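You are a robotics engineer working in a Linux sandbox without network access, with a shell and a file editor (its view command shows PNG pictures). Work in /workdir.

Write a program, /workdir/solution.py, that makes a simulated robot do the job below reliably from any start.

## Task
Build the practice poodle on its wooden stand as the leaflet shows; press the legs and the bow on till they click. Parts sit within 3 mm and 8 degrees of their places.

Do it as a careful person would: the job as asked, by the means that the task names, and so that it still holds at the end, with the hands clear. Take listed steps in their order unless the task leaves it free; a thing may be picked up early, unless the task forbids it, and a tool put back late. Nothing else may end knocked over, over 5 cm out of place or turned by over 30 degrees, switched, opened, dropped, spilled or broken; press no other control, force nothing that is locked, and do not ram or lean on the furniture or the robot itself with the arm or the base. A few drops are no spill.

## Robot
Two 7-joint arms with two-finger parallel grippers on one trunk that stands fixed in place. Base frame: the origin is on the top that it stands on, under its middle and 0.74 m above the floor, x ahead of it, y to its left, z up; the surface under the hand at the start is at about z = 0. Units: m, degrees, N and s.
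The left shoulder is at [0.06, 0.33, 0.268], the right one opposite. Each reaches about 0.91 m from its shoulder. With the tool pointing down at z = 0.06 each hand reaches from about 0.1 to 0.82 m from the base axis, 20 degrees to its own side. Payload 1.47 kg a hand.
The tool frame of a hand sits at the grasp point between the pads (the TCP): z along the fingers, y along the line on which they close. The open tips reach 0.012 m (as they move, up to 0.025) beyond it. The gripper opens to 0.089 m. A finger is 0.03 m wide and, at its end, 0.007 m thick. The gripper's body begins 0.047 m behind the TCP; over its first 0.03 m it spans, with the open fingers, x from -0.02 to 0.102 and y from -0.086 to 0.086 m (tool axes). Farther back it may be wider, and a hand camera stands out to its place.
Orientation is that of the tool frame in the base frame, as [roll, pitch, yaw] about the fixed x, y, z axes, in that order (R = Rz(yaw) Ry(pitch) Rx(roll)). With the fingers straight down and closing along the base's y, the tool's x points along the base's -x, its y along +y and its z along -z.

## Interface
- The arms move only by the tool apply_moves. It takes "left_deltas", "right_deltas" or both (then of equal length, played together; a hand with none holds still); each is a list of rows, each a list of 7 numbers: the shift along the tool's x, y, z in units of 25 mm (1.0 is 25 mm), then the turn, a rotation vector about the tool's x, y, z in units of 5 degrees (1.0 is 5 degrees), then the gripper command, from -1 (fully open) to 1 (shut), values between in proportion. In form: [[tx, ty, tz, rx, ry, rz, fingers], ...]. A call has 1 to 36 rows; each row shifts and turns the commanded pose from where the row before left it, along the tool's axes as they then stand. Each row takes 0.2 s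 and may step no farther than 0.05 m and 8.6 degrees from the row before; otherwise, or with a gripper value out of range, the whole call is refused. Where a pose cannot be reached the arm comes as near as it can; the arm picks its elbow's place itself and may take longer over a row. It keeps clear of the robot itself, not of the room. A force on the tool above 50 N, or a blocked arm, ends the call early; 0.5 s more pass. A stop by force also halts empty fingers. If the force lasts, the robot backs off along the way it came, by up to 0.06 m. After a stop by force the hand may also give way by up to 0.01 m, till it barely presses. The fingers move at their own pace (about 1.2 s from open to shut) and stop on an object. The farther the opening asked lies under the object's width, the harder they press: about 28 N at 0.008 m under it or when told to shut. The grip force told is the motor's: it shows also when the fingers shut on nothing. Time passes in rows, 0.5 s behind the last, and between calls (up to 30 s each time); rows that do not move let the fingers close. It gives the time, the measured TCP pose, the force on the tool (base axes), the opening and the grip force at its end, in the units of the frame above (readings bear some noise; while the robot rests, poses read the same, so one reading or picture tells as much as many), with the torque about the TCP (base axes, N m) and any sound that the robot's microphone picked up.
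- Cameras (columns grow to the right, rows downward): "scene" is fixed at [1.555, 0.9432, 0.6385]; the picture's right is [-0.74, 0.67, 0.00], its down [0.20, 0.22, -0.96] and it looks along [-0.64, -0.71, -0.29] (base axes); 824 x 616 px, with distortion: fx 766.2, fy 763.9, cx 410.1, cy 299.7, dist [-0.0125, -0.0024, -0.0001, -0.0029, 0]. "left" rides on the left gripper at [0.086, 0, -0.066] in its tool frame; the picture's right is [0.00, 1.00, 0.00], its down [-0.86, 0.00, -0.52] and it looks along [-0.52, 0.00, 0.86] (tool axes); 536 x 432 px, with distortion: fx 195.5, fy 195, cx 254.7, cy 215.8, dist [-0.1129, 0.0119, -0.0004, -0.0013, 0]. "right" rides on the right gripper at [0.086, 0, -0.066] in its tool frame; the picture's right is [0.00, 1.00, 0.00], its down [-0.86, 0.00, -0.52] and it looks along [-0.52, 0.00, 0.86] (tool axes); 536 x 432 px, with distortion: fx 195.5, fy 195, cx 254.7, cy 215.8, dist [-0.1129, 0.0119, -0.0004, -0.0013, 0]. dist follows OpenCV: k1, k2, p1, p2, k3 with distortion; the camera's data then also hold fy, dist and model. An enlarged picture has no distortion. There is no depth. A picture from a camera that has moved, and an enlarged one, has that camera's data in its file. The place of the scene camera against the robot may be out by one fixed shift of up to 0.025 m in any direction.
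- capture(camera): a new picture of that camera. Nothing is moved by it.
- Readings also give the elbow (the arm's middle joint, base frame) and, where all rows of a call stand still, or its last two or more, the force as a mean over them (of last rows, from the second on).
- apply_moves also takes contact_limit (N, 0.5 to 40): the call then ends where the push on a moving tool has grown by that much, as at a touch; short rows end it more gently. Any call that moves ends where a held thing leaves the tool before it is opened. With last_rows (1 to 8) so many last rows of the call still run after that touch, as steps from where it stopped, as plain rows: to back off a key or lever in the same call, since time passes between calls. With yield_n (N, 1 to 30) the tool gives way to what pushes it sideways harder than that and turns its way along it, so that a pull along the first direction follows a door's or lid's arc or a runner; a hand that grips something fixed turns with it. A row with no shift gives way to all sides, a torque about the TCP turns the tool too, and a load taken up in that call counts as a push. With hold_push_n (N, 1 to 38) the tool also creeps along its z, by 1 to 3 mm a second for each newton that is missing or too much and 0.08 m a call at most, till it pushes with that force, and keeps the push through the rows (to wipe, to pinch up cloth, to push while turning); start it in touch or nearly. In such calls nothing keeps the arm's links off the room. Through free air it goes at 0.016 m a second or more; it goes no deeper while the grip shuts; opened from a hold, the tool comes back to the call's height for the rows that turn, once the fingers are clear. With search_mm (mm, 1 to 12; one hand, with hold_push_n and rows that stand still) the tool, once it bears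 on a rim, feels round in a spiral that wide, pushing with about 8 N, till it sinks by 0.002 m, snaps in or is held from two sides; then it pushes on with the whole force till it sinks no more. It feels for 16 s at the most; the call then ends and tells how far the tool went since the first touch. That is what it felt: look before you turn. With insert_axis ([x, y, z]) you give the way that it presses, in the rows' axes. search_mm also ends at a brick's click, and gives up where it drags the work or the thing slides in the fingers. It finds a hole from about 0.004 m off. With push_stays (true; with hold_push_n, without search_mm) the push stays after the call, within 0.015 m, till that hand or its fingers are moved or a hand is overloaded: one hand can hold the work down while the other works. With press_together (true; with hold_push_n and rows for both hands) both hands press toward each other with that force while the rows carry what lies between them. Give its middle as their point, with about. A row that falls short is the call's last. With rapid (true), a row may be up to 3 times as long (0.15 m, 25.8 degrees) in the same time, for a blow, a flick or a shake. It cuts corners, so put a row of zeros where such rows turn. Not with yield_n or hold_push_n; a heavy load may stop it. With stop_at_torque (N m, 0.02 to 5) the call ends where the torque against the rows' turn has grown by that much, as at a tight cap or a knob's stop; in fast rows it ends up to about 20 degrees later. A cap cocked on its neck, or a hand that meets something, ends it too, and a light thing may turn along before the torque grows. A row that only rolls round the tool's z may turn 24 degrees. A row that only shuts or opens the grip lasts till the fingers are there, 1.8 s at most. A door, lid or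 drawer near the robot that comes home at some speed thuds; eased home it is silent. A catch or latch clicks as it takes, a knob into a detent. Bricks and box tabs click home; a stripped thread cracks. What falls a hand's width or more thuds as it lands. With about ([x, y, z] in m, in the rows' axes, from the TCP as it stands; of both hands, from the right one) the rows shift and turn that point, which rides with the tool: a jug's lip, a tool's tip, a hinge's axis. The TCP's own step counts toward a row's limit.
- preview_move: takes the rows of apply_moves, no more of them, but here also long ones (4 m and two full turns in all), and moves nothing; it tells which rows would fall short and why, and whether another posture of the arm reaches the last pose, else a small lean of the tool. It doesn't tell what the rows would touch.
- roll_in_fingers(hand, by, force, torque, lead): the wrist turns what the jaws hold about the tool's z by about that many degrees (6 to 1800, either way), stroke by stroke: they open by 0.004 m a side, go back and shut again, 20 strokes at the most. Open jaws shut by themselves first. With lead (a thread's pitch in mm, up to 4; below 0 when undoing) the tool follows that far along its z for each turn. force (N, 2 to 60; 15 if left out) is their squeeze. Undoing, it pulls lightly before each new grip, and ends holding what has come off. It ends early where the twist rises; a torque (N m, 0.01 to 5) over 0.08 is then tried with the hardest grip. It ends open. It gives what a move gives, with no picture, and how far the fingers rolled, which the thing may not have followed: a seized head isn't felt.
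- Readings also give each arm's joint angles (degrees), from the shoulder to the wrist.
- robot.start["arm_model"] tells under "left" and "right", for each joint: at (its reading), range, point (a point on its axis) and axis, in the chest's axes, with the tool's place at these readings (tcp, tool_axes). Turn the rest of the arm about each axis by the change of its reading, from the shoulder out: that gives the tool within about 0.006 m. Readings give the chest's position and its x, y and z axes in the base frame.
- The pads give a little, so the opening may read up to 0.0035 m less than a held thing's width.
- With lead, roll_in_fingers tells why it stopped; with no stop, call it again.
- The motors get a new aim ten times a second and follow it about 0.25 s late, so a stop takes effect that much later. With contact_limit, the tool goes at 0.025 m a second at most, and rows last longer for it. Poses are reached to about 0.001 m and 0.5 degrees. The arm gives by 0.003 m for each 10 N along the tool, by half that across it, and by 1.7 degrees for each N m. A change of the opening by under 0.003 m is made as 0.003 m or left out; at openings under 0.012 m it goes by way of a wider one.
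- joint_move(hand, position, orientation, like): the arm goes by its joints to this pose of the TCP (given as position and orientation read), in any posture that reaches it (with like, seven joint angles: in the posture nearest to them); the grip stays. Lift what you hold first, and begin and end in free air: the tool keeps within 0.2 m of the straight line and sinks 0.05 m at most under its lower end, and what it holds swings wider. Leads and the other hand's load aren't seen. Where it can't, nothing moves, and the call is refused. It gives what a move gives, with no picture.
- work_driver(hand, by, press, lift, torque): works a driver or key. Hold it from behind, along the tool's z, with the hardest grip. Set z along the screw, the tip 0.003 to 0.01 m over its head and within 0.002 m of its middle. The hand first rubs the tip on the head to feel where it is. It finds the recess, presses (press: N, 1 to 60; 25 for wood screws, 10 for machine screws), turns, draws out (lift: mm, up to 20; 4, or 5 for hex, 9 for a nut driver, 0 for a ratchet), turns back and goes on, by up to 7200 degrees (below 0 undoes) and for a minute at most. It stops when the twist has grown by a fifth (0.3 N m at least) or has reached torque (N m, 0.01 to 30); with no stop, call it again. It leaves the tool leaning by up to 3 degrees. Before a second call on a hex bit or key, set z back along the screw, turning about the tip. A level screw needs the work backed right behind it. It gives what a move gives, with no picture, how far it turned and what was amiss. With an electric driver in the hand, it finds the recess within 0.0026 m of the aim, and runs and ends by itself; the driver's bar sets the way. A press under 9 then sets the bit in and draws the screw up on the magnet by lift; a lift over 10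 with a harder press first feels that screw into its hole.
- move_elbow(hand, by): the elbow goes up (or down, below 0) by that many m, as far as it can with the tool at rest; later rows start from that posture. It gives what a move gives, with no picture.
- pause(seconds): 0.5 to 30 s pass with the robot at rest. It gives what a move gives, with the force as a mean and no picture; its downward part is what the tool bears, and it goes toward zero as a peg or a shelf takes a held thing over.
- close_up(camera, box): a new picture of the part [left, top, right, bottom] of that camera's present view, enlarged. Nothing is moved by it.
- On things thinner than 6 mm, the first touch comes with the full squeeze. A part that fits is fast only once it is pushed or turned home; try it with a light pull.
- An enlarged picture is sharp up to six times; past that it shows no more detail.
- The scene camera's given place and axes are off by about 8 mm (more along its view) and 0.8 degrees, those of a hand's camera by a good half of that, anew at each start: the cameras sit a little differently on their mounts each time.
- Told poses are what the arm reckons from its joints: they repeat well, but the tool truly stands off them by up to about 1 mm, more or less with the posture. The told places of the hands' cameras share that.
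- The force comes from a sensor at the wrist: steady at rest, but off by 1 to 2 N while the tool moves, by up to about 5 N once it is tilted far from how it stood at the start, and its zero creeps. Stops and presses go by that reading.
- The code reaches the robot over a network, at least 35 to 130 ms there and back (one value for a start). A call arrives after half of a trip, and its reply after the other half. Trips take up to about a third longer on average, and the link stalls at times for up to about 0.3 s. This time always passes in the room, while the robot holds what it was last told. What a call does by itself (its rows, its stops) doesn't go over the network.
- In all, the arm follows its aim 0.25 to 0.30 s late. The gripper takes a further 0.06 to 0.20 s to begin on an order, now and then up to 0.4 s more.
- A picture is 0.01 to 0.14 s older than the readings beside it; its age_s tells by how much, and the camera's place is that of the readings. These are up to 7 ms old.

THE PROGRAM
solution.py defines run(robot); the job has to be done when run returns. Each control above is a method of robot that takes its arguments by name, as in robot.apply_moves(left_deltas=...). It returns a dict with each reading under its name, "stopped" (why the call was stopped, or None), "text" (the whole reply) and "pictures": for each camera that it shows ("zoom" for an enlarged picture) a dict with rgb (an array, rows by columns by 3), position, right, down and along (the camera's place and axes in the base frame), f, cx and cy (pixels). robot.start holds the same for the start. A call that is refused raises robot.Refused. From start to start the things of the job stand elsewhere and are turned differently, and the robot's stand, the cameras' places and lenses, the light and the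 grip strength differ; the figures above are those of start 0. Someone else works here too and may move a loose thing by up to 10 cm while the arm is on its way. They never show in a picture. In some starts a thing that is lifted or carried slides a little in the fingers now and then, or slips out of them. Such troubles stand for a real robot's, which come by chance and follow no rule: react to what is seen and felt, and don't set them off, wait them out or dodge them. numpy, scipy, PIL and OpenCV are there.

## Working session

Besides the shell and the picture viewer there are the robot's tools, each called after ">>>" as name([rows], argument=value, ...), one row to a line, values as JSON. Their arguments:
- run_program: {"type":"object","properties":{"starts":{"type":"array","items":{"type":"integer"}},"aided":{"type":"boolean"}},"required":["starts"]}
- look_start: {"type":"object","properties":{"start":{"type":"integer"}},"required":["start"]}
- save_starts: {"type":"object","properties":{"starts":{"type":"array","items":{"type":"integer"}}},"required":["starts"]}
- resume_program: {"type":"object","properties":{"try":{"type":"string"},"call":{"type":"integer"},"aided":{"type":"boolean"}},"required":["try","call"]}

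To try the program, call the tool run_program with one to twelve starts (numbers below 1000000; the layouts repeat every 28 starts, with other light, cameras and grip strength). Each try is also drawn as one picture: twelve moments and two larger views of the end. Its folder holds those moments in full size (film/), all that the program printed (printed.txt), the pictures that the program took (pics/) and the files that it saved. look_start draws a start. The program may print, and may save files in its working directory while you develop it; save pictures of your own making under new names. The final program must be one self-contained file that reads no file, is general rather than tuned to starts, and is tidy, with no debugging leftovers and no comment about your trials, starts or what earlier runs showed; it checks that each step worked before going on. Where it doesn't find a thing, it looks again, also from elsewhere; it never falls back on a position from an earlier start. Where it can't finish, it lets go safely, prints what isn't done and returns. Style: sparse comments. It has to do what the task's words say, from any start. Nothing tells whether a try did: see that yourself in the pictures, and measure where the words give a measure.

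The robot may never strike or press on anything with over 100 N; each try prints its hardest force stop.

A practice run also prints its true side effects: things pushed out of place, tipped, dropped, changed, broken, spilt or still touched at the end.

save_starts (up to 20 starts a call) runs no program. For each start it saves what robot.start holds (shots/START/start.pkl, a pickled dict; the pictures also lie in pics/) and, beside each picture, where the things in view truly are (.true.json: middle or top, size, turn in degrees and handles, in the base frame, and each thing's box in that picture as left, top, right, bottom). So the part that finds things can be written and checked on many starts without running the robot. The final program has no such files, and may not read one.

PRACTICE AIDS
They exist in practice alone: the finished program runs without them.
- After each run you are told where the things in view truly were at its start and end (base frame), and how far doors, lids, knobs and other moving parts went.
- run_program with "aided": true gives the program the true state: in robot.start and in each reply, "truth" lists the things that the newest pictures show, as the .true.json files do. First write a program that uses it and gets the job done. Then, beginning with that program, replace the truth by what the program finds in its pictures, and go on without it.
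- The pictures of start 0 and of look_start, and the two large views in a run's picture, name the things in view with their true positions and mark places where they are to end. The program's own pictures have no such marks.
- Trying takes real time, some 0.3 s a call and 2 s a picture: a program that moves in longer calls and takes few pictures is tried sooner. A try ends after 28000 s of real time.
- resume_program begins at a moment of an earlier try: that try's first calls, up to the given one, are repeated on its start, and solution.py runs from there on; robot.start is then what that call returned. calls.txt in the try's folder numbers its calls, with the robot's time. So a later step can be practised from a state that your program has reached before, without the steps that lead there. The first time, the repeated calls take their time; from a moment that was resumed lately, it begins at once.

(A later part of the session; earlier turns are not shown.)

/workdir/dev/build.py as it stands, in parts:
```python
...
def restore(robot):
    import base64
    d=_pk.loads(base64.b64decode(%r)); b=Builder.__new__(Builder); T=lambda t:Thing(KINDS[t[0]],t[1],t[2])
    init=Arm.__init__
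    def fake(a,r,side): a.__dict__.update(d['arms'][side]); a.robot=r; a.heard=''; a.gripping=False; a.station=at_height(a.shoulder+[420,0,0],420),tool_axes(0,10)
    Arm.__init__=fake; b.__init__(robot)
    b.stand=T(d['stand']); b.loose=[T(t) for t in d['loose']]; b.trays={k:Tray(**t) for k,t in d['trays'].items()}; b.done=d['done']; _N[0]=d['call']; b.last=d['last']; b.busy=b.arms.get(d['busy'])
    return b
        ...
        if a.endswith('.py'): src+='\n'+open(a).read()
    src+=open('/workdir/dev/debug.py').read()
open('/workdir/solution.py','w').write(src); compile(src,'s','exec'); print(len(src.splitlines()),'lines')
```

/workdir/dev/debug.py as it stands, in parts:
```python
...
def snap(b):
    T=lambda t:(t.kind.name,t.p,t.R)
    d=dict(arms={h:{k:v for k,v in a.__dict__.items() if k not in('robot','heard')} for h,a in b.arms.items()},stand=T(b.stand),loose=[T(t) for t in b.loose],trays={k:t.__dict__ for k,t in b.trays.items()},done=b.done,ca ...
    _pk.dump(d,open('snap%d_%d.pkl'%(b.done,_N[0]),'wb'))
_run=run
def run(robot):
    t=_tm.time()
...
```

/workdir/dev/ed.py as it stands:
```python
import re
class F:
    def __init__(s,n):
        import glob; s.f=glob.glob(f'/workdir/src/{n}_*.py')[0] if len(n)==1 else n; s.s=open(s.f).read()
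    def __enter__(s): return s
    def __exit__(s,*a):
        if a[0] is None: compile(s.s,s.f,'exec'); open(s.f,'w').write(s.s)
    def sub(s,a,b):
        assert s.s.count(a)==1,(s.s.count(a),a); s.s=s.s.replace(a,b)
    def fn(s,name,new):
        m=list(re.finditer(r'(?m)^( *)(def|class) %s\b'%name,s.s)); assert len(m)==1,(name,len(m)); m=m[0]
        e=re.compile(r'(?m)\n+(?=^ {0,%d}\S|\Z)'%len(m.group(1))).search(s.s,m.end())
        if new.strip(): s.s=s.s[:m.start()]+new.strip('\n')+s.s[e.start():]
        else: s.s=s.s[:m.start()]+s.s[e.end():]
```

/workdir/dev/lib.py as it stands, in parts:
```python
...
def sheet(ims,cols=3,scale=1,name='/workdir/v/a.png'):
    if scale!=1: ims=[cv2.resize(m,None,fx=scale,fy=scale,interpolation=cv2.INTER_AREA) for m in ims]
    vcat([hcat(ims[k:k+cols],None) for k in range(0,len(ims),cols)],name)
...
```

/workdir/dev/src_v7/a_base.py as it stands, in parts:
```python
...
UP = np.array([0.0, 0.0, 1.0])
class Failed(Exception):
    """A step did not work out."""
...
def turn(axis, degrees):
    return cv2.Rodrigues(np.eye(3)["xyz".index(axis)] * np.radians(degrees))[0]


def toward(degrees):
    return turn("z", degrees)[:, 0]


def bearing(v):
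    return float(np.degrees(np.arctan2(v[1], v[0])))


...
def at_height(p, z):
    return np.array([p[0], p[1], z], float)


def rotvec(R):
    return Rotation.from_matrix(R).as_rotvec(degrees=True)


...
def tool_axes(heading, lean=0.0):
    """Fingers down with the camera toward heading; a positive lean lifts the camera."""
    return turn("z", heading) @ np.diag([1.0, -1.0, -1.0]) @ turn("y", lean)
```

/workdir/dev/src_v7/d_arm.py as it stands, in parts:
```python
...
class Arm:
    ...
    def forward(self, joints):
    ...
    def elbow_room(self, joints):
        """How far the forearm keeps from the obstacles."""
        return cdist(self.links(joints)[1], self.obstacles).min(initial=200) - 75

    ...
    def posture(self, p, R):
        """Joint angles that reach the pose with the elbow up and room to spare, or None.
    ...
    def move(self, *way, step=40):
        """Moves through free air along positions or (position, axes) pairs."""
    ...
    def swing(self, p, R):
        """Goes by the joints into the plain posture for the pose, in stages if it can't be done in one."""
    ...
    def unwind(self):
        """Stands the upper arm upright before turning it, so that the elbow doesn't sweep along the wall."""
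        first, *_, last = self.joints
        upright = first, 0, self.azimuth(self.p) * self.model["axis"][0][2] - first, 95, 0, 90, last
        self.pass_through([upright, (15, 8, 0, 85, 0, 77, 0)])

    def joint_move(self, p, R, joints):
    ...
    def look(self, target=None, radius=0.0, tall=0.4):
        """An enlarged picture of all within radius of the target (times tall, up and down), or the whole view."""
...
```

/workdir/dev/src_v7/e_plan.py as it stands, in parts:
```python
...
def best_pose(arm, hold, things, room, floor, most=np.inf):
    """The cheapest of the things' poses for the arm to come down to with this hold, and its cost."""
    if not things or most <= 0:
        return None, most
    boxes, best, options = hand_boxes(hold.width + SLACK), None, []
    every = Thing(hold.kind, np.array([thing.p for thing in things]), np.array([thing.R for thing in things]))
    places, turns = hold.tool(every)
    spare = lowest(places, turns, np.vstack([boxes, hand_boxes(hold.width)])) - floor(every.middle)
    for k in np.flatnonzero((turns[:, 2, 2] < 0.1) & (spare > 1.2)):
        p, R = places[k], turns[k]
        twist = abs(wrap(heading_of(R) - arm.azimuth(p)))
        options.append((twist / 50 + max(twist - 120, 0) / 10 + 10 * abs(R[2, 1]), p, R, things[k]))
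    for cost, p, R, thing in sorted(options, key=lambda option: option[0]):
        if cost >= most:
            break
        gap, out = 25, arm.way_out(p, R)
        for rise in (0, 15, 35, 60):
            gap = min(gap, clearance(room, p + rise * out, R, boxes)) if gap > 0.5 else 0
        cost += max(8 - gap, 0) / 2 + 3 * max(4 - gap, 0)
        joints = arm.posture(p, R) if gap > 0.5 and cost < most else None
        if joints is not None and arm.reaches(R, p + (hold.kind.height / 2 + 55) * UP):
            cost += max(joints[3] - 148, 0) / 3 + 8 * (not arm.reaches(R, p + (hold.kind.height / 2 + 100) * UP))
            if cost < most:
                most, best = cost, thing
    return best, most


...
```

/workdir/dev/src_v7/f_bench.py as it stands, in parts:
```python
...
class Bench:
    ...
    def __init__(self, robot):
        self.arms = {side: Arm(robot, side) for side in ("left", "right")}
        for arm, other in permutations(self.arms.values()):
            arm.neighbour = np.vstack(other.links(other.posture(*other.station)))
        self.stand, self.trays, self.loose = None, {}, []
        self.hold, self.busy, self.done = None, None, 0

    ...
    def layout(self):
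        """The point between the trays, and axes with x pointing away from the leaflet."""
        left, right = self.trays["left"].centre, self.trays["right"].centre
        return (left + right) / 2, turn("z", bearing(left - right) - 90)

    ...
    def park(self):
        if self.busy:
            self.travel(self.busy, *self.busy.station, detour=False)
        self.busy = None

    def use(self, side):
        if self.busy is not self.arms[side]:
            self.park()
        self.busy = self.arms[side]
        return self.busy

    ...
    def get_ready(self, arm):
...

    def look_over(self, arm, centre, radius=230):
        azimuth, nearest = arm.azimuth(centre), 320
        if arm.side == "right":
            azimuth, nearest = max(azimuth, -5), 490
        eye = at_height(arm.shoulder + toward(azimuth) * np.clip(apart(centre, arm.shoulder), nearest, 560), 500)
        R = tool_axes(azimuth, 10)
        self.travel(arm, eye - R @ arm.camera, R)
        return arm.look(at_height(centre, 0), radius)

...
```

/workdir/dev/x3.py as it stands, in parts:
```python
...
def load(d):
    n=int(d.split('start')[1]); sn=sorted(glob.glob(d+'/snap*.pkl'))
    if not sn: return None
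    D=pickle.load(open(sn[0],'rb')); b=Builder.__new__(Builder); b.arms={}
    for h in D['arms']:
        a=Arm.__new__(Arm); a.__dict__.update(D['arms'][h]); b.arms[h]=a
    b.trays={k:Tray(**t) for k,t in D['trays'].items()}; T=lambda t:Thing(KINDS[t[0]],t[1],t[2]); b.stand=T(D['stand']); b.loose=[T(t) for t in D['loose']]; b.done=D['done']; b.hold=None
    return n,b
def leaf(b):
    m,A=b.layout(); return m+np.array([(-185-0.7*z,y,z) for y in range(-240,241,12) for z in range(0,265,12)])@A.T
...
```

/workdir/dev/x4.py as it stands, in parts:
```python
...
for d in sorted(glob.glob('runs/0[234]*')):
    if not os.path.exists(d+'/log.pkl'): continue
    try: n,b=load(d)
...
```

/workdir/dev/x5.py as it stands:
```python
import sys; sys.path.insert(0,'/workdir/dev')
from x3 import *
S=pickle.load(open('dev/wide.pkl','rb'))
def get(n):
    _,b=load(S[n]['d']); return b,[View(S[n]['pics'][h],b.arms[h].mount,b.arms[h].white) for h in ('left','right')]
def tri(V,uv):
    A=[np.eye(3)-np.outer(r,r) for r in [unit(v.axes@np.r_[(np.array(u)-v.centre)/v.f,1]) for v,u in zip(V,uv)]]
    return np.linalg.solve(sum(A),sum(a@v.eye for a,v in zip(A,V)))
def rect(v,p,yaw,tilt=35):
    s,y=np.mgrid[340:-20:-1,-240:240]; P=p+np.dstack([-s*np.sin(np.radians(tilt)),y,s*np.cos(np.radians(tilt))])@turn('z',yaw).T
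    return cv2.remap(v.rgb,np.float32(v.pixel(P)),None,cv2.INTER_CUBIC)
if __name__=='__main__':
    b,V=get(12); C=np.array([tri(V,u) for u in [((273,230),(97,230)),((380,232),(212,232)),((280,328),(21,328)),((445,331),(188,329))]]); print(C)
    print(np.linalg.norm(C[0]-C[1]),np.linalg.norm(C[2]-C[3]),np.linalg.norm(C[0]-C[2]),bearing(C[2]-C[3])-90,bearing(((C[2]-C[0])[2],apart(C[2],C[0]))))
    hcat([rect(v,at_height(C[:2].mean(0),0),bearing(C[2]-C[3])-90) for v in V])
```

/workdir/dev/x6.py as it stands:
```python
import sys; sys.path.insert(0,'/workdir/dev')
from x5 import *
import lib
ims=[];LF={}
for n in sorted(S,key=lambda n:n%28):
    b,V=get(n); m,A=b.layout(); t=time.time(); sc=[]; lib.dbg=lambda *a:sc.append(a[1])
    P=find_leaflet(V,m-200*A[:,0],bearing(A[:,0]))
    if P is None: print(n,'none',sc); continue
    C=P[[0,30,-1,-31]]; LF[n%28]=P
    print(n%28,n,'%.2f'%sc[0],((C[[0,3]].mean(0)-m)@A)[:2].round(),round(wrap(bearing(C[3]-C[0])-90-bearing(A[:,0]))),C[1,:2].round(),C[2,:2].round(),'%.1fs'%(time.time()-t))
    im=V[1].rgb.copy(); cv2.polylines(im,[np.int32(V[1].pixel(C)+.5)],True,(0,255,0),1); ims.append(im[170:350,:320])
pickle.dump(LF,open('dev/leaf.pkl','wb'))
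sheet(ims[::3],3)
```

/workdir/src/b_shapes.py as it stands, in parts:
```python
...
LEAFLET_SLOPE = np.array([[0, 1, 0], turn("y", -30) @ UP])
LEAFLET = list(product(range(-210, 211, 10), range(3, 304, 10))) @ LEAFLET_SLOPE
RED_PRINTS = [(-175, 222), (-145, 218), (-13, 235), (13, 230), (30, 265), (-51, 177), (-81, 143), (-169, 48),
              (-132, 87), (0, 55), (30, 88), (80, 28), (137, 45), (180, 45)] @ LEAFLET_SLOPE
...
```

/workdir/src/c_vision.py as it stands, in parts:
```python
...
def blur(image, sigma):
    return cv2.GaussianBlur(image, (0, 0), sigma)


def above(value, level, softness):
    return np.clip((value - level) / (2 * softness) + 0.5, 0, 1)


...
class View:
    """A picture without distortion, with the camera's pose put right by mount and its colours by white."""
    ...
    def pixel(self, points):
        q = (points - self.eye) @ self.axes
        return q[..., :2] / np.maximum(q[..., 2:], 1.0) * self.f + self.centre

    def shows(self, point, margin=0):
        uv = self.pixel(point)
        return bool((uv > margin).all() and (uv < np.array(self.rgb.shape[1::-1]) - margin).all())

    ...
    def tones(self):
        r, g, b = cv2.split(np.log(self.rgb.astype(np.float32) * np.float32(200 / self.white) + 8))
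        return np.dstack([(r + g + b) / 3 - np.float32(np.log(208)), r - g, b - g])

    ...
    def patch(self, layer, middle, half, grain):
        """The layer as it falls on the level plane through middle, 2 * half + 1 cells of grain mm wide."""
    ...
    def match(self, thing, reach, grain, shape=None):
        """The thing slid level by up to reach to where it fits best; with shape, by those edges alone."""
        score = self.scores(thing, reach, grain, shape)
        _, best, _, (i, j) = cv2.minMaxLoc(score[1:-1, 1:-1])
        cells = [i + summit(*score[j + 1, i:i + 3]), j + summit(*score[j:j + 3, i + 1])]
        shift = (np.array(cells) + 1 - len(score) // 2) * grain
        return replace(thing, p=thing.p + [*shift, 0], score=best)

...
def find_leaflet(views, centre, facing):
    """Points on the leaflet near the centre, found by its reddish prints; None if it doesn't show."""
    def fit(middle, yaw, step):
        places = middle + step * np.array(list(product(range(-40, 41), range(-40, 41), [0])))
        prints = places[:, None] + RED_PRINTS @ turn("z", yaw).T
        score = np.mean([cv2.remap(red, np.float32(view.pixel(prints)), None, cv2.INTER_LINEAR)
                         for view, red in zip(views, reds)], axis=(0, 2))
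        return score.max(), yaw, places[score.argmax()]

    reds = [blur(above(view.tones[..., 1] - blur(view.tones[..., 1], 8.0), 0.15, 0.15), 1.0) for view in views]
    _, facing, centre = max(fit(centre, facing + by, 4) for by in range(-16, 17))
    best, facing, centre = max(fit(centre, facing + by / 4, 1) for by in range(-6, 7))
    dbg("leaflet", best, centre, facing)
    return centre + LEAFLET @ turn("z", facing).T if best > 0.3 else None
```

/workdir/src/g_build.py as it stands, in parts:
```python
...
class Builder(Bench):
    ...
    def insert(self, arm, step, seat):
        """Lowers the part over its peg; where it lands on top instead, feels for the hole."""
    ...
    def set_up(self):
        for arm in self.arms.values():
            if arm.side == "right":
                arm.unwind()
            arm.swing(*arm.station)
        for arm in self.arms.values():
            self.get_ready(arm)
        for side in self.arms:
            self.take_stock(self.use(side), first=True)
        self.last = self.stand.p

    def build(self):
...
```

View /workdir/v/a.png

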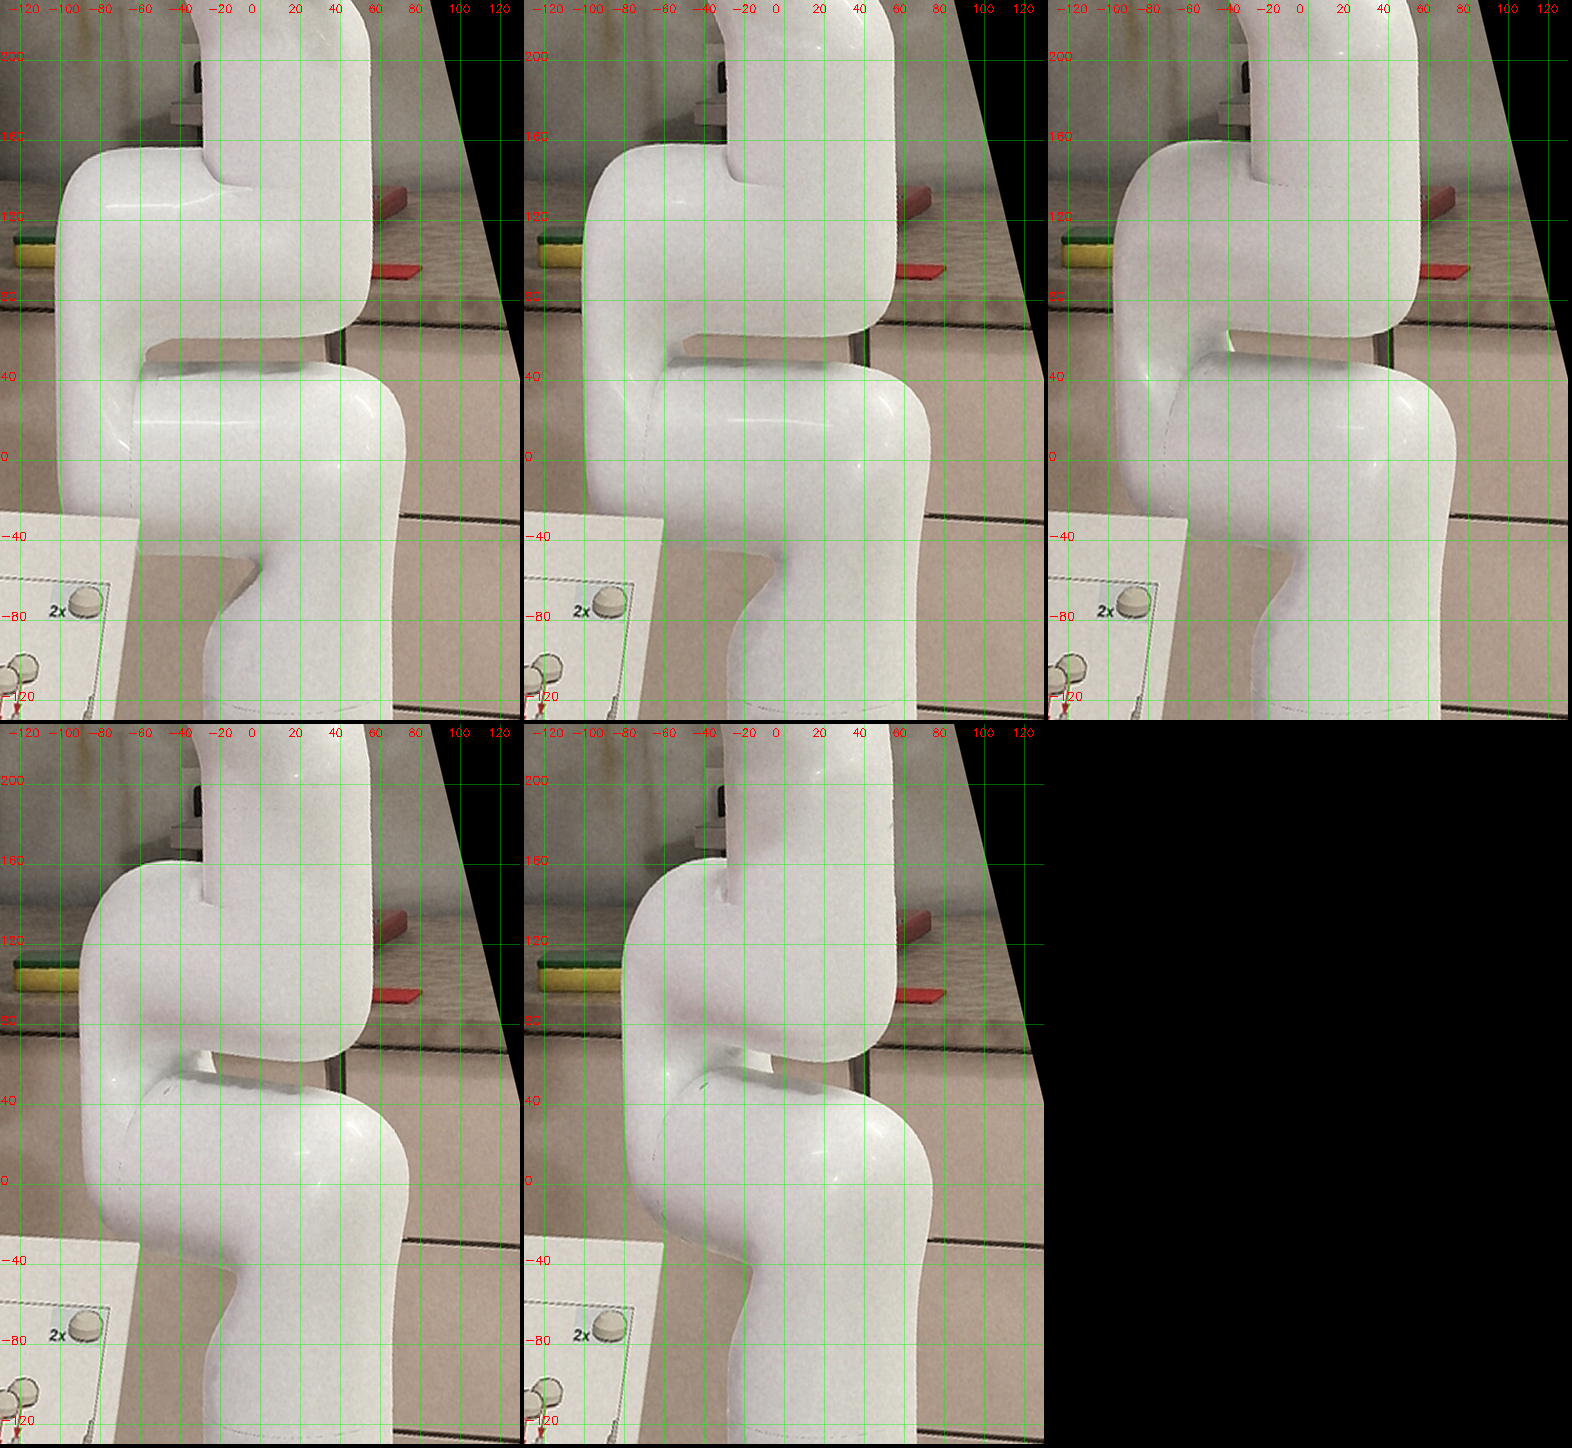

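```bash
cd /workdir && cat > dev/x8.py <<'E'
import sys; sys.path.insert(0,'/workdir/dev')
from lib import *
ims=[]
for d in sys.argv[1:]:
    fs=sorted(glob.glob(f'runs/{d}/film/*.png')); a,b=(cv2.imread(f,0) for f in (fs[1],fs[-1])); H,W=a.shape; print(a.shape)
    ims.append(np.dstack([a,b,b])[H//5:H*9//10,W*2//5:])
sheet(ims,3)
E
python dev/x8.py 039_start5026 039_start5019 043_start5028 034_start2888 046_start7012 044_start5055
```

```text
(400, 640)
(400, 640)
(400, 640)
(400, 640)
(400, 640)
(400, 640)
```

View /workdir/v/a.png

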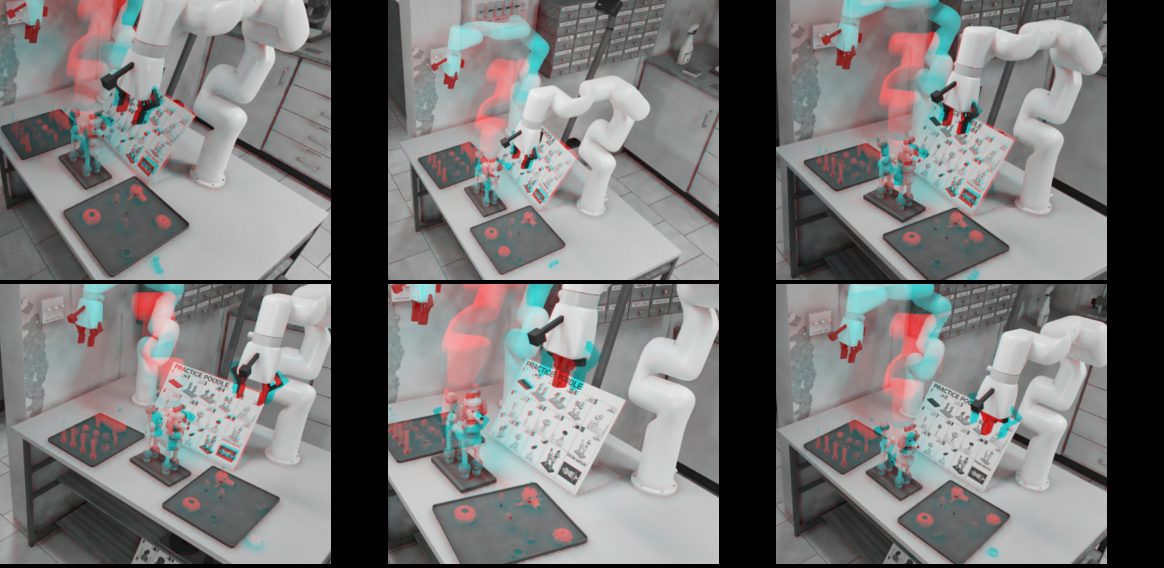

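```bash
cd /workdir && for d in 045_start5064 045_start14; do grep -E " [lr] (joint|apply)" runs/$d/log.txt | head -6 | sed -E 's/F \[.*w [0-9.]+ [0-9.]+//' | cut -c1-140; done; cat > dev/t_link.py <<'E'
def run(robot):
    b=Builder(robot); a=b.arms['left']; r=b.arms['right']; r.unwind(); r.swing(*r.station); a.swing(*a.station)
    def ik(p,R,j1):
        def e(x):
            t,A,*_=a.forward(np.r_[j1,x]); return np.r_[t-p,5*rotvec(R@A.T)]
        return np.r_[j1,least_squares(e,a.posture(p,R)[1:]).x]
    def say(t): print(t,a.joints.round())
    for az,d,z,hd in ((0,420,420,0),(10,380,200,10),(25,330,150,100),(35,250,150,-20),(8,560,150,60),(-30,500,300,-30),(20,400,150,20)):
        p,R=at_height(a.shoulder+d*toward(az),z),tool_axes(hd); q=ik(p,R,max(15,-az)); print('want',q.round()); a.joint_move(p,R,q); say('  got')
        if z<300: a.move(p+70*toward(hd)-40*UP); say('  mov'); a.move(a.aim[0]+200*UP); say('  up ')
E
python dev/build.py dev/t_link.py
```

```text
[1 4]     l joint 0  [479.6 330.  419.8] [179.9, -9.8, 0.1]  [0, -17, 0, 105, 0, 81, 0] 
[2 6]     r joint 0  [ 514.5 -309.9  355.4] [-176.6, -4.0, 143.1]  [100, -2, -96, 94, -2, 90, -138] 
[3 10]     r joint 0  [ 468.6 -221.3  242.8] [179.9, 20.8, 14.9]  [15, 7, 0, 103, 0, 89, 0] 
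[4 12]     r joint 0  [ 479.7 -330.1  420.5] [179.9, -10.0, -0.2]  [-20, -18, 16, 105, 5, 82, -4] 
[1 4]     l joint 0  [480.  330.5 420.1] [180.0, -10.1, 0.0]  [1, -17, -1, 106, 0, 81, 0] 
[2 5]     r joint 0  [ 514.1 -330.3  356. ] [-179.1, -4.8, 168.8]  [-26, 0, 25, 95, 0, 89, -169] 
[3 9]     r joint 0  [ 467.9 -220.3  242.6] [179.9, 21.1, 15.2]  [11, 8, 3, 103, 0, 90, 0] 
[4 11]     r joint 0  [ 479.5 -330.1  420.2] [179.9, -10.1, 0.1]  [-20, -18, 16, 106, 6, 81, -5] 
1713 lines
```

>>> run_program(starts=[20])

```text
start 20: the program ran to its end; ended at 44 s after 21 calls; force stops 0; side effects: none; picture: runs/050_start20/film.png
truly, at the start (base frame, m): poodle stand middle [0.498, 0.096, 0.019], turned 91.0 degrees; ankle pompom middle [0.583, -0.288, 0.018], turned 90.0 degrees; ankle pompom middle [0.582, -0.233, 0.018], turned 90.0 degrees; ankle pompom middle [0.582, -0.178, 0.018], turned 90.0 degrees; ankle pompom middle [0.582, -0.123, 0.018], turned 90.0 degrees; poodle body middle [0.442, -0.224, 0.064], turned 90.0 degrees; hip rosette middle [0.52, -0.289, 0.014], turned 90.0 degrees; hip rosette middle [0.519, -0.229, 0.014], turned 90.0 degrees; poodle tail middle [0.517, -0.124, 0.032], turned 90.0 degrees; tail pompom middle [0.519, -0.174, 0.02], turned 90.0 degrees; neck ruff middle [0.604, 0.282, 0.016], turned 90.0 degrees; poodle collar middle [0.442, 0.521, 0.006], turned 83.0 degrees; poodle head middle [0.414, 0.3, 0.041], turned 90.0 degrees; poodle ear middle [0.494, 0.273, 0.025], turned 90.0 degrees; poodle ear middle [0.615, 0.449, 0.025], turned 127.0 degrees; topknot middle [0.468, 0.416, 0.015], turned -172.0 degrees
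truly, at the end (base frame, m): poodle stand middle [0.498, 0.096, 0.019], turned 91.0 degrees; ankle pompom middle [0.583, -0.288, 0.018], turned 90.0 degrees; ankle pompom middle [0.582, -0.233, 0.018], turned 90.0 degrees; ankle pompom middle [0.582, -0.178, 0.018], turned 90.0 degrees; ankle pompom middle [0.582, -0.123, 0.018], turned 90.0 degrees; poodle body middle [0.442, -0.224, 0.064], turned 90.0 degrees; hip rosette middle [0.52, -0.289, 0.014], turned 90.0 degrees; hip rosette middle [0.519, -0.229, 0.014], turned 90.0 degrees; poodle tail middle [0.517, -0.124, 0.032], turned 90.0 degrees; tail pompom middle [0.519, -0.174, 0.02], turned 90.0 degrees; neck ruff middle [0.604, 0.282, 0.016], turned 90.0 degrees; poodle collar middle [0.442, 0.521, 0.006], turned 83.0 degrees; poodle head middle [0.414, 0.3, 0.041], turned 90.0 degrees; poodle ear middle [0.494, 0.273, 0.025], turned 90.0 degrees; poodle ear middle [0.615, 0.449, 0.025], turned 127.0 degrees; topknot middle [0.468, 0.416, 0.015], turned -172.0 degrees
want [ 15.  -9. -13.  95.  -2.  94.   2.]
  got [ 14.  -9. -12.  95.  -2.  94.   2.]
want [ 15. -17. -24. 138.  -8.  58.   6.]
  got [ 16. -17. -24. 137.  -8.  58.   6.]
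  mov [ 16.   1. -26. 127.   1.  52.  -0.]
  up  [ 16.  -6. -24. 101.  -2.  84.   2.]
want [ 15. -27. -39. 151. -21.  53.  92.]
  got [ 14. -27. -38. 151. -20.  52.  91.]
  mov [ 13. -16. -50. 150. -18.  43.  78.]
  up  [ 10. -32. -36. 126. -18.  80.  82.]
want [ 15. -59. -48. 162. -42.  72. -19.]
  got [ 13. -58. -47. 162. -41.  70. -21.]
  mov [ 28. -38. -55. 159. -39.  52. -14.]
  up  [ 29. -48. -35. 134. -25.  88. -16.]
want [ 15.  24. -26. 102.  12.  57.  44.]
  got [ 16.  24. -27. 102.  13.  58.  44.]
  mov [  7.  36. -25.  91.  17.  58.  36.]
  up  [  4.  30. -27.  66.  13.  87.  40.]
want [ 30.   4.   0. 100.   0.  76.   0.]
  got [ 32.   4.  -2. 100.   0.  76.  -0.]
want [ 15.  -9. -35. 138.  -6.  49.   5.]
  got [ 14.  -8. -33. 138.  -6.  49.   4.]
  mov [ 12.  11. -33. 126.   9.  45.  -6.]
  up  [ 13.  -2. -32. 105.  -1.  76.   1.]
real 33 cpu 1 calls [21, 44.3] pics 0
```

```bash
cd /workdir && cp dev/final_046.py solution.py && ls runs | tail -3 && diff -rq src dev/src_v7; sed -n 14,100p src/d_arm.py; grep -n "leaflet\|layout()" src/*.py
```

```text
047_start7012
049_start19
050_start20
Files src/b_shapes.py and dev/src_v7/b_shapes.py differ
Files src/c_vision.py and dev/src_v7/c_vision.py differ

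class Arm:
    def __init__(self, robot, side):
        start = robot.start
        self.robot, self.side = robot, side
        self.model = start["arm_model"][side]
        self.chest, self.chest_axes = np.array(start["chest position"]) * 1000, np.array(start["chest axes"]).T
        self.shoulder = self.chest + self.chest_axes @ self.model["point"][0] * 1000
        self.station = at_height(self.shoulder + [420, 0, 0], 420), tool_axes(0, 10)
        self.heard, self.obstacles, self.neighbour = "", np.zeros((0, 3)), np.zeros((0, 3))
        self.read(start)
        self.aim, self.opening, self.width_gripped = (self.p, self.R), OPEN, OPEN
        self.mount, self.white = np.zeros(6), np.full(3, 200.0)
        picture = start["pictures"][side]
        self.lens = {key: picture[key] for key in ("f", "fy", "cx", "cy", "dist")}
        self.frame = np.array(picture["rgb"].shape[1::-1], float)
        view = View(picture, self.mount, self.white)
        self.camera, self.camera_axes = self.R.T @ (view.eye - self.p), self.R.T @ view.axes

    def read(self, reply):
        def reading(name):
            return np.array(reply[f"{self.side}_{name}"], float)

        self.p, self.width = reading("position") * 1000, float(reading("width")) * 1000
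        self.R = Rotation.from_euler("xyz", reading("orientation"), degrees=True).as_matrix()
        self.force, self.joints, self.stopped = reading("force"), reading("joint angles"), reply["stopped"]
        self.gripping = reading("grasp_force") > 2.5 and self.width > 2.5
        self.heard += str(reply.get("heard") or "")

    def forward(self, joints):
        R, t, axes, points = self.chest_axes, self.chest, [], []
        for axis, point, angle in zip(self.model["axis"], np.array(self.model["point"]) * 1000,
                                      joints - self.model["at"]):
            axes.append(R @ axis)
            points.append(R @ point + t)
            R = R @ rotation(np.array(axis) * angle)
            t = points[-1] - R @ point
        return R @ self.model["tcp"] * 1000 + t, R @ np.array(self.model["tool_axes"]).T, np.array(axes), points

    def links(self, joints):
        """Points along the upper arm, forearm, wrist, camera's bracket, foot and elbow's housing."""
        tcp, R, axes, points = self.forward(joints)
        shoulder, top, end = points[0], points[2], points[5]
        elbow = end + axes[4] * (axes[4] @ (points[3] - end))
        wrist, palm = tcp - 260 * R[:, 2], tcp - 50 * R[:, 2]
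        housing = (top + elbow) / 2 + 85 * unit(np.cross(end - top, top - shoulder))
        return np.linspace([shoulder, elbow, wrist, palm, shoulder, elbow],
                           [top, end, palm, tcp + R @ self.camera, at_height(shoulder, 0), housing], 12, axis=1)

    def elbow_room(self, joints):
        """How far the forearm keeps from the obstacles."""
        return cdist(self.links(joints)[1], self.obstacles).min(initial=200) - 75

    def is_free(self, joints):
        """Whether the arm keeps off the table, the wall, its own shoulder, the other arm and the obstacles."""
        links = self.links(joints)
        _, y, z = np.min(self.forward(joints)[3], axis=0)
        return (z > 110 and y > -abs(self.shoulder[1]) - 110 and np.linalg.norm(links[1, -1] - self.shoulder) > 125
                and cdist(np.vstack(links), self.neighbour).min(initial=200) > 150 and self.elbow_room(joints) > 15)

    def posture(self, p, R):
        """Joint angles that reach the pose with the elbow up and room to spare, or None.

        Where the right upper arm leans back, it is tucked inward, away from the wall and what hangs there.
        """
        low, high = np.array(self.model["range"], float).T + np.outer([1, -1], [5, 5, 5, 3, 5, 5, 12])
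        low[[1, 3, 5]] = -55 if self.side == "right" else -80, 30, 12
        joints = np.array([self.azimuth(p) * self.model["axis"][0][2], 10, 0, 90, 0, 80, 0], float)
        for _ in range(60):
            tcp, axes_now, axes, points = self.forward(joints)
            tuck = np.clip((5 - joints[1]) / 20, 0, 1) * (self.side == "right")
            swivel = np.array([-tuck, 0, 1 - tuck, 0, 0, 0, 0])
            angles = np.r_[300 * rotvec(R @ axes_now.T), 20 * (20 * tuck - swivel @ joints)]
            error = np.r_[p - tcp, np.radians(angles)]
            if np.linalg.norm(error) < 0.5:
                return joints if self.is_free(joints) else None
            J = np.vstack([np.cross(axes, tcp - points).T, 300 * axes.T, 20 * swivel])
            step = np.degrees(np.linalg.solve(J.T @ J + 10 * np.eye(7), J.T @ error))
            joints = np.clip(wrap(joints + step * min(1, 20 / np.abs(step).max())), low, high)
        return None

    def reaches(self, R, *places):
        return all(self.posture(p, R) is not None for p in places)

    def azimuth(self, p):
        return bearing(p - self.shoulder)

src/a_base.py:1:"""Builds the practice poodle on its stand, in the order of the leaflet.
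src/c_vision.py:299:def find_leaflet(views, centre, facing):
src/c_vision.py:300:    """Points on the leaflet near the centre, found by its reddish prints; None if it doesn't show."""
src/c_vision.py:311:    dbg("leaflet", best, centre, facing)
src/f_bench.py:24:        """The point between the trays, and axes with x pointing away from the leaflet."""
src/f_bench.py:41:        middle, axes = self.layout()
src/f_bench.py:42:        leaflet = [(-185 - 0.7 * z, y, z) for y in range(-240, 241, 12) for z in range(0, 265, 12)]
src/f_bench.py:43:        return np.vstack([*clouds, middle + leaflet @ axes.T])
src/f_bench.py:209:        """False for a part that is known already, and for a print on the leaflet."""
src/f_bench.py:210:        middle, axes = self.layout()
src/f_bench.py:305:        (middle, axes), found = self.layout(), []
```

```bash
cd /workdir && cat > dev/x9.py <<'E'
import sys; sys.path.insert(0,'/workdir/dev')
from x5 import *
import lib
from scipy.optimize import minimize
from scipy.ndimage import map_coordinates
J=np.array([[int(d.split('/')[1])%28,*pickle.load(open(d+'/start.pkl','rb'))['left_joint angles'][:3]] for d in glob.glob('shots/*')]); print(J[np.argsort(J[:,1])[[0,1,2,3,4,5,6,7,-3,-2,-1]]].round().tolist())
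YS=RED_PRINTS@LEAFLET_SLOPE.T; fitx=[]; rows=[]
for n in sorted(S,key=lambda n:n%28):
    b,V=get(n); m,A=b.layout(); sc=[]; lib.dbg=lambda *a:sc.append(a[1:])
    args=m-210*A[:,0],bearing(A[:,0])
    for vs in V,V[:1],V[1:]: find_leaflet(vs,*args)
    C=[c+LEAFLET[[30,-1]]@turn('z',y).T for _,c,y in sc]
    rows.append([n%28,*[s[0] for s in sc],abs(C[1]-C[0]).max(),abs(C[2]-C[0]).max()])
    reds=[blur(above(v.tones[...,1]-blur(v.tones[...,1],8.0),.15,.15),1.0) for v in V]
    def f(x):
        P=np.r_[x[:2],x[4]]+YS@np.array([[0,1,0],turn('y',-x[3])@UP])@turn('z',x[2]).T
        return -np.mean([map_coordinates(r,v.pixel(P).T[::-1],order=1) for v,r in zip(V,reds)])
    x=np.r_[sc[0][1][:2],sc[0][2],30,0]; r=minimize(f,x,method='Nelder-Mead',options=dict(initial_simplex=np.vstack([x,x+np.diag([3,3,1,1,3])]))); fitx.append(r.x-x)
rows=np.array(rows); print(rows.min(0),np.median(rows,0),rows.max(0)); print(rows[rows[:,4:].max(1)>10]); print(np.median(fitx,0),np.std(fitx,0))
E
python dev/x9.py
```

```text
[[9.0, 34.0, -7.0, -5.0], [5.0, 36.0, -22.0, -16.0], [23.0, 37.0, -27.0, -17.0], [27.0, 38.0, -15.0, -14.0], [17.0, 38.0, -8.0, -9.0], [4.0, 38.0, -21.0, -4.0], [9.0, 39.0, -12.0, -12.0], [11.0, 39.0, -14.0, -14.0], [16.0, 95.0, -40.0, -56.0], [16.0, 96.0, -39.0, -56.0], [5.0, 106.0, -42.0, -66.0]]
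[0.   0.42 0.38 0.37 0.   0.  ] [15.    0.55  0.53  0.58  3.    2.13] [27.    0.72  0.84  0.75  8.78  6.63]
[]
[ 0.41  0.04 -0.02  0.19  0.26] [0.79 0.48 0.32 0.33 1.82]
```

```bash
cd /workdir && python - <<'E'
import sys; sys.path.insert(0,'dev')
from ed import *
with F('b') as f:
    f.sub('range(-210, 211, 10), range(3, 304, 10)','range(-210, 211, 10), range(7, 308, 10)')
with F('c') as f:
    f.sub('best > 0.3 else None','best > 0.25 else None')
with F('d') as f:
    f.sub('''np.zeros((0, 3)), np.zeros((0, 3))
''','''np.zeros((0, 3)), np.zeros((0, 3))
        self.edge, self.least_turn = np.zeros((0, 3)), 15 if side == "left" else -np.inf
''')
    f.sub('''    def is_free(self, joints):
''','''    def shoulder_room(self, joints):
        """How far the upper arm, with the housing on its right side, keeps from the leaflet's top edge."""
        q = (self.edge - self.shoulder) @ turn("z", joints[0] * self.model["axis"][0][2]) @ turn("y", joints[1])
        return np.linalg.norm(q - np.clip(q, (0, -82, 0), (0, 0, 290)), axis=1).min(initial=200) - 47

    def mind(self, leaflet):
        """Notes the leaflet's top edge, and how far the left shoulder must stay turned in to pass its corner."""
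        self.edge = leaflet[leaflet[:, 2] > leaflet[:, 2].max() - 1]
        if self.side == "left":
            self.least_turn = max((a for a in range(-90, 26) if self.shoulder_room((a, 50)) < 15), default=-np.inf)

    def is_free(self, joints):
''')
    f.sub('''> 150 and self.elbow_room(joints) > 15)''','''> 150
                and self.elbow_room(joints) > 15 and self.shoulder_room(joints) > 10)''')
    f.sub('''            swivel = np.array([-tuck, 0, 1 - tuck, 0, 0, 0, 0])
            angles = np.r_[300 * rotvec(R @ axes_now.T), 20 * (20 * tuck - swivel @ joints)]
''','''            swivel, wanted = np.array([-tuck, 0, 1 - tuck, 0, 0, 0, 0]), 20 * tuck
            if joints[0] + joints[2] < self.least_turn:
                swivel, wanted = np.eye(7)[0], self.least_turn
            angles = np.r_[300 * rotvec(R @ axes_now.T), 20 * (wanted - swivel @ joints)]
''')
with F('f') as f:
    f.sub('''        middle, axes = self.layout()
        leaflet = [(-185 - 0.7 * z, y, z) for y in range(-240, 241, 12) for z in range(0, 265, 12)]
        return np.vstack([*clouds, middle + leaflet @ axes.T])
''','''        return np.vstack([*clouds, self.leaflet + 8 * UP])
''')
    f.sub('''self.stand, self.trays, self.loose = None, {}, []''','''self.stand, self.trays, self.loose, self.leaflet = None, {}, [], np.zeros((0, 3))''')
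    f.sub('''    def look_over(self, arm''','''    def locate_leaflet(self):
        middle, axes = self.layout()
        centre = middle - 210 * axes[:, 0]
        for side in None, *self.arms:
            views = [self.look_over(self.use(side), centre, 350)] if side else [a.look() for a in self.arms.values()]
            leaflet = find_leaflet(views, centre, bearing(axes[:, 0]))
            if leaflet is not None:
                return leaflet
        raise Failed("the leaflet was not found")

    def look_over(self, arm''')
with F('g') as f:
    f.sub('''            self.get_ready(arm)
        for side in self.arms:
''','''            self.get_ready(arm)
        self.leaflet = self.locate_leaflet()
        for side, arm in self.arms.items():
            arm.mind(self.leaflet)
''')
E
python dev/x6.py >/dev/null; cat > dev/x7.py <<'E'
import sys; sys.path.insert(0,'/workdir/dev')
from x3 import *
LF=pickle.load(open('dev/leaf.pkl','rb')); rows=[]
for d in sorted(glob.glob('runs/0[34]*')):
    if not os.path.exists(d+'/log.txt'): continue
    try: n,b=load(d)
    except Exception as e: continue
    if n%28 not in LF: continue
    for a in b.arms.values(): a.least_turn=-np.inf; a.mind(LF[n%28]); a.obstacles=np.zeros((0,3))
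    if n%28==12: print('blocked case',b.arms['left'].shoulder_room((4.2,58)))
    old={'l':99,'r':99}; new=dict(old); lost=[]; j3=0
    for l in open(d+'/log.txt'):
        m=re.match(r'\[(\d+) \d+\]\s+([lr]) (apply|joint).*\[((?:-?\d+, ){6}-?\d+)\]',l)
        if m:
            a=b.arms['left' if m[2]=='l' else 'right']; q=np.array(eval(m[4]),float); r=a.shoulder_room(q); old[m[2]]=min(old[m[2]],r)
            if r>25 and q[0]>a.least_turn: continue
            q2=a.posture(*a.forward(q)[:2])
            if q2 is None: lost.append('%s%s(%d,%d)%.0f'%(m[2],m[1],q[0],q[1],r))
            else: new[m[2]]=min(new[m[2]],a.shoulder_room(q2)); j3=min(j3,q2[2])
    rows.append((n%28,d[5:],b.arms['left'].least_turn,'old %.0f %.0f new %.0f %.0f j3 %.0f'%(*old.values(),*new.values(),j3),len(lost),*lost[::max(len(lost)//3,1)][:3]))
for r in sorted(rows): print(*r)
E
python dev/x7.py
```

```text
blocked case 10.18250548201307
0 031_start0 -inf old 35 99 new 99 99 j3 0 0
0 034_start2800 -inf old 20 99 new 21 99 j3 0 0
0 039_start5068 -inf old 62 99 new 99 99 j3 0 0
0 044_start5040 -inf old 53 99 new 99 99 j3 0 0
1 030_start29 -inf old 62 99 new 99 99 j3 0 0
1 043_start5013 -inf old 62 99 new 99 99 j3 0 0
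4 034_start2888 25 old -12 99 new 25 99 j3 -49 0
5 034_start2917 -8 old 24 99 new 40 99 j3 -13 0
5 044_start5073 -8 old 26 99 new 40 99 j3 -12 0
6 030_start34 -inf old 99 16 new 99 16 j3 -0 0
6 039_start5074 -inf old 99 36 new 99 99 j3 0 0
6 042_start5074 -inf old 99 20 new 99 20 j3 -0 0
6 043_start5018 -inf old 99 21 new 99 21 j3 -0 0
6 043_start5046 -inf old 99 21 new 99 21 j3 -0 0
6 044_start5102 -inf old 99 21 new 99 21 j3 -0 0
7 034_start2947 25 old -34 95 new 30 99 j3 -69 0
7 039_start5019 25 old -15 95 new 32 99 j3 -53 0
8 034_start2976 -8 old 20 93 new 38 99 j3 -19 0
9 034_start3005 -16 old 47 99 new 99 99 j3 0 0
10 030_start38 4 old 18 99 new 35 99 j3 -19 0
10 039_start5022 4 old 17 99 new 34 99 j3 -19 0
10 044_start5050 4 old 17 99 new 35 99 j3 -20 0
11 030_start39 14 old 18 99 new 33 99 j3 -25 0
11 043_start5023 14 old 18 99 new 33 99 j3 -26 0
12 034_start3036 -5 old 42 99 new 99 99 j3 0 0
13 034_start3065 -inf old 26 57 new 99 99 j3 0 0
14 034_start3094 25 old -15 99 new 27 99 j3 -49 0
14 039_start5026 25 old -15 99 new 25 99 j3 -49 0
14 039_start5054 25 old -14 99 new 28 99 j3 -49 0
15 034_start3123 25 old 6 99 new 36 99 j3 -38 0
15 044_start5055 25 old 6 99 new 35 99 j3 -38 0
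16 043_start5028 20 old -11 99 new 34 99 j3 -55 0
17 030_start45 -inf old 51 89 new 99 99 j3 0 0
17 043_start5001 -inf old 51 89 new 99 99 j3 0 0
18 043_start5002 -8 old 36 99 new 99 99 j3 0 0
18 044_start5030 -8 old 42 99 new 99 99 j3 0 0
19 030_start47 -15 old 35 99 new 99 99 j3 0 0
19 043_start5003 -15 old 34 99 new 99 99 j3 0 0
20 030_start48 -inf old 71 39 new 99 99 j3 0 0
20 031_start20 -inf old 36 39 new 99 99 j3 0 0
20 039_start5060 -inf old 71 39 new 99 99 j3 0 0
21 030_start49 -inf old 99 14 new 99 13 j3 0 1 r485(73,46)22
21 043_start5005 -inf old 99 16 new 99 15 j3 0 1 r443(72,45)23
21 043_start5033 -inf old 99 16 new 99 15 j3 -0 0
21 044_start5061 -inf old 99 16 new 99 15 j3 -0 0
22 030_start50 -2 old 20 99 new 30 99 j3 -14 0
22 044_start5034 -2 old 20 99 new 30 99 j3 -14 0
23 030_start51 -25 old 21 99 new 21 99 j3 -1 0
23 043_start5007 -25 old 22 99 new 20 99 j3 -1 0
24 030_start52 -inf old 36 83 new 99 99 j3 0 0
24 032_start52 -inf old 36 99 new 99 99 j3 0 0
24 033_start52 -inf old 36 99 new 99 99 j3 0 0
24 039_start5036 -inf old 37 86 new 99 99 j3 0 0
24 044_start5064 -inf old 37 69 new 99 99 j3 0 0
25 044_start5009 -34 old 46 99 new 99 99 j3 0 0
26 044_start5010 -17 old 46 99 new 99 99 j3 0 0
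27 030_start27 -14 old 34 99 new 40 99 j3 -4 0
27 044_start5011 -14 old 35 99 new 40 99 j3 -3 0
```

```bash
cd /workdir && cat > dev/x10.py <<'E'
# how far the leaflet's left end moved between the left hand's first and last look over its tray
import sys; sys.path.insert(0,'/workdir/dev')
from x3 import *
LF=pickle.load(open('dev/leaf.pkl','rb'))
for d in sorted(sum((glob.glob(f'runs/{g}') for g in sys.argv[1:]),[]),key=lambda d:int(d.split('start')[1])%28):
    if not os.path.exists(d+'/log.pkl') or not load(d): continue
    n,b=load(d); A=pickle.load(open(d+'/log.pkl','rb')); o=[]
    if n%28 not in LF: continue
    P=LF[n%28]
    for h,k in ('left',37*31+4),('right',4*31+4):
        L=[z for z in A if z['h']==h and z['tag']=='look_over/take_stock']
        if len(L)<2: continue
        V=[View(z,z['mount'],z['white']) for z in (L[0],L[-1])]
        if not V[0].shows(P[k],12): o.append('unseen'); continue
        s=cv2.matchTemplate(V[1].patch('tones',P[k],75,1.),V[0].patch('tones',P[k],25,1.),cv2.TM_CCOEFF_NORMED); _,m,_,(i,j)=cv2.minMaxLoc(s); o.append((i-50,j-50,round(m,2)))
    print(n%28,d[5:],*o)
E
python dev/x10.py '039*' '043*' '044*'
```

```text
0 039_start5068 unseen (0, -1, 0.99)
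0 044_start5040 unseen (0, 0, 1.0)
1 043_start5013 unseen unseen
5 044_start5073 unseen (0, 0, 0.97)
6 039_start5074 unseen unseen
6 043_start5046 unseen unseen
6 043_start5018 unseen unseen
6 044_start5102 unseen unseen
7 039_start5019 unseen unseen
10 039_start5022 unseen (0, 0, 0.97)
10 044_start5050 unseen (0, 0, 0.99)
11 043_start5023 unseen (0, 0, 0.99)
14 039_start5054 unseen unseen
14 039_start5026 unseen unseen
15 044_start5055 unseen unseen
16 043_start5028 unseen (0, 0, 0.97)
17 043_start5001 unseen unseen
18 043_start5002 unseen unseen
18 044_start5030 unseen unseen
19 043_start5003 unseen unseen
20 039_start5060 unseen unseen
21 043_start5005 unseen (0, 0, 0.84)
21 043_start5033 unseen (1, 0, 0.74)
21 044_start5061 unseen (1, 0, 0.62)
22 044_start5034 unseen (0, 0, 0.99)
23 043_start5007 unseen (0, 0, 0.98)
24 039_start5036 unseen unseen
24 044_start5064 unseen unseen
25 044_start5009 unseen (0, 0, 0.98)
26 044_start5010 unseen (0, 0, 0.97)
27 044_start5011 unseen (0, 0, 0.98)
```

```bash
cd /workdir && python - <<'E'
import sys; sys.path.insert(0,'dev')
from ed import *
with F('d') as f:
    f.sub('self.shoulder_room(joints) > 10)','self.shoulder_room(joints) > 14)')
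    f.sub('self.shoulder_room((a, 50)) < 15)','self.shoulder_room((a, 50)) < 20)')
with F('e') as f:
    f.sub('''            if cost < most:
                most, best = cost, thing''','''            cost += max(25 - arm.shoulder_room(joints), 0) / 2
            if cost < most:
                most, best = cost, thing''')
with F('dev/debug.py') as f:
    f.sub('''_run=run
''','''_park=Builder.build
def _build(b):
    import types
    try: _park(b)
    finally:
        b.park(); L=b.locate_leaflet(); print('leaflet moved',round(float(np.abs(L-b.leaflet).max())),'least turn',b.arms['left'].least_turn,'room',_ROOM)
Builder.build=_build
_ROOM={}; _read=Arm.read
def _read2(a,r):
    _read(a,r); _ROOM[a.side]=min(_ROOM.get(a.side,(999,)),(round(a.shoulder_room(a.joints)),_N[0]))
Arm.read=_read2
_run=run
''')
    f.sub("last=b.last,","last=b.last,leaflet=b.leaflet,")
with F('dev/build.py') as f:
    f.sub("b.last=d['last'];","b.last=d['last']; b.leaflet=d['leaflet'];")
E
python dev/build.py; python -c "
for k in (4,7,14,16,15,12,11,10,21,6,5,22): print(k,[n for n in range(7028,7056) if n%28==k],end=' ')"; df -h /workdir | tail -1
```

```text
1739 lines
4 [7032] 7 [7035] 14 [7042] 16 [7044] 15 [7043] 12 [7040] 11 [7039] 10 [7038] 21 [7049] 6 [7034] 5 [7033] 22 [7050] /dev/vda        252G   19G   63G  24% /
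```

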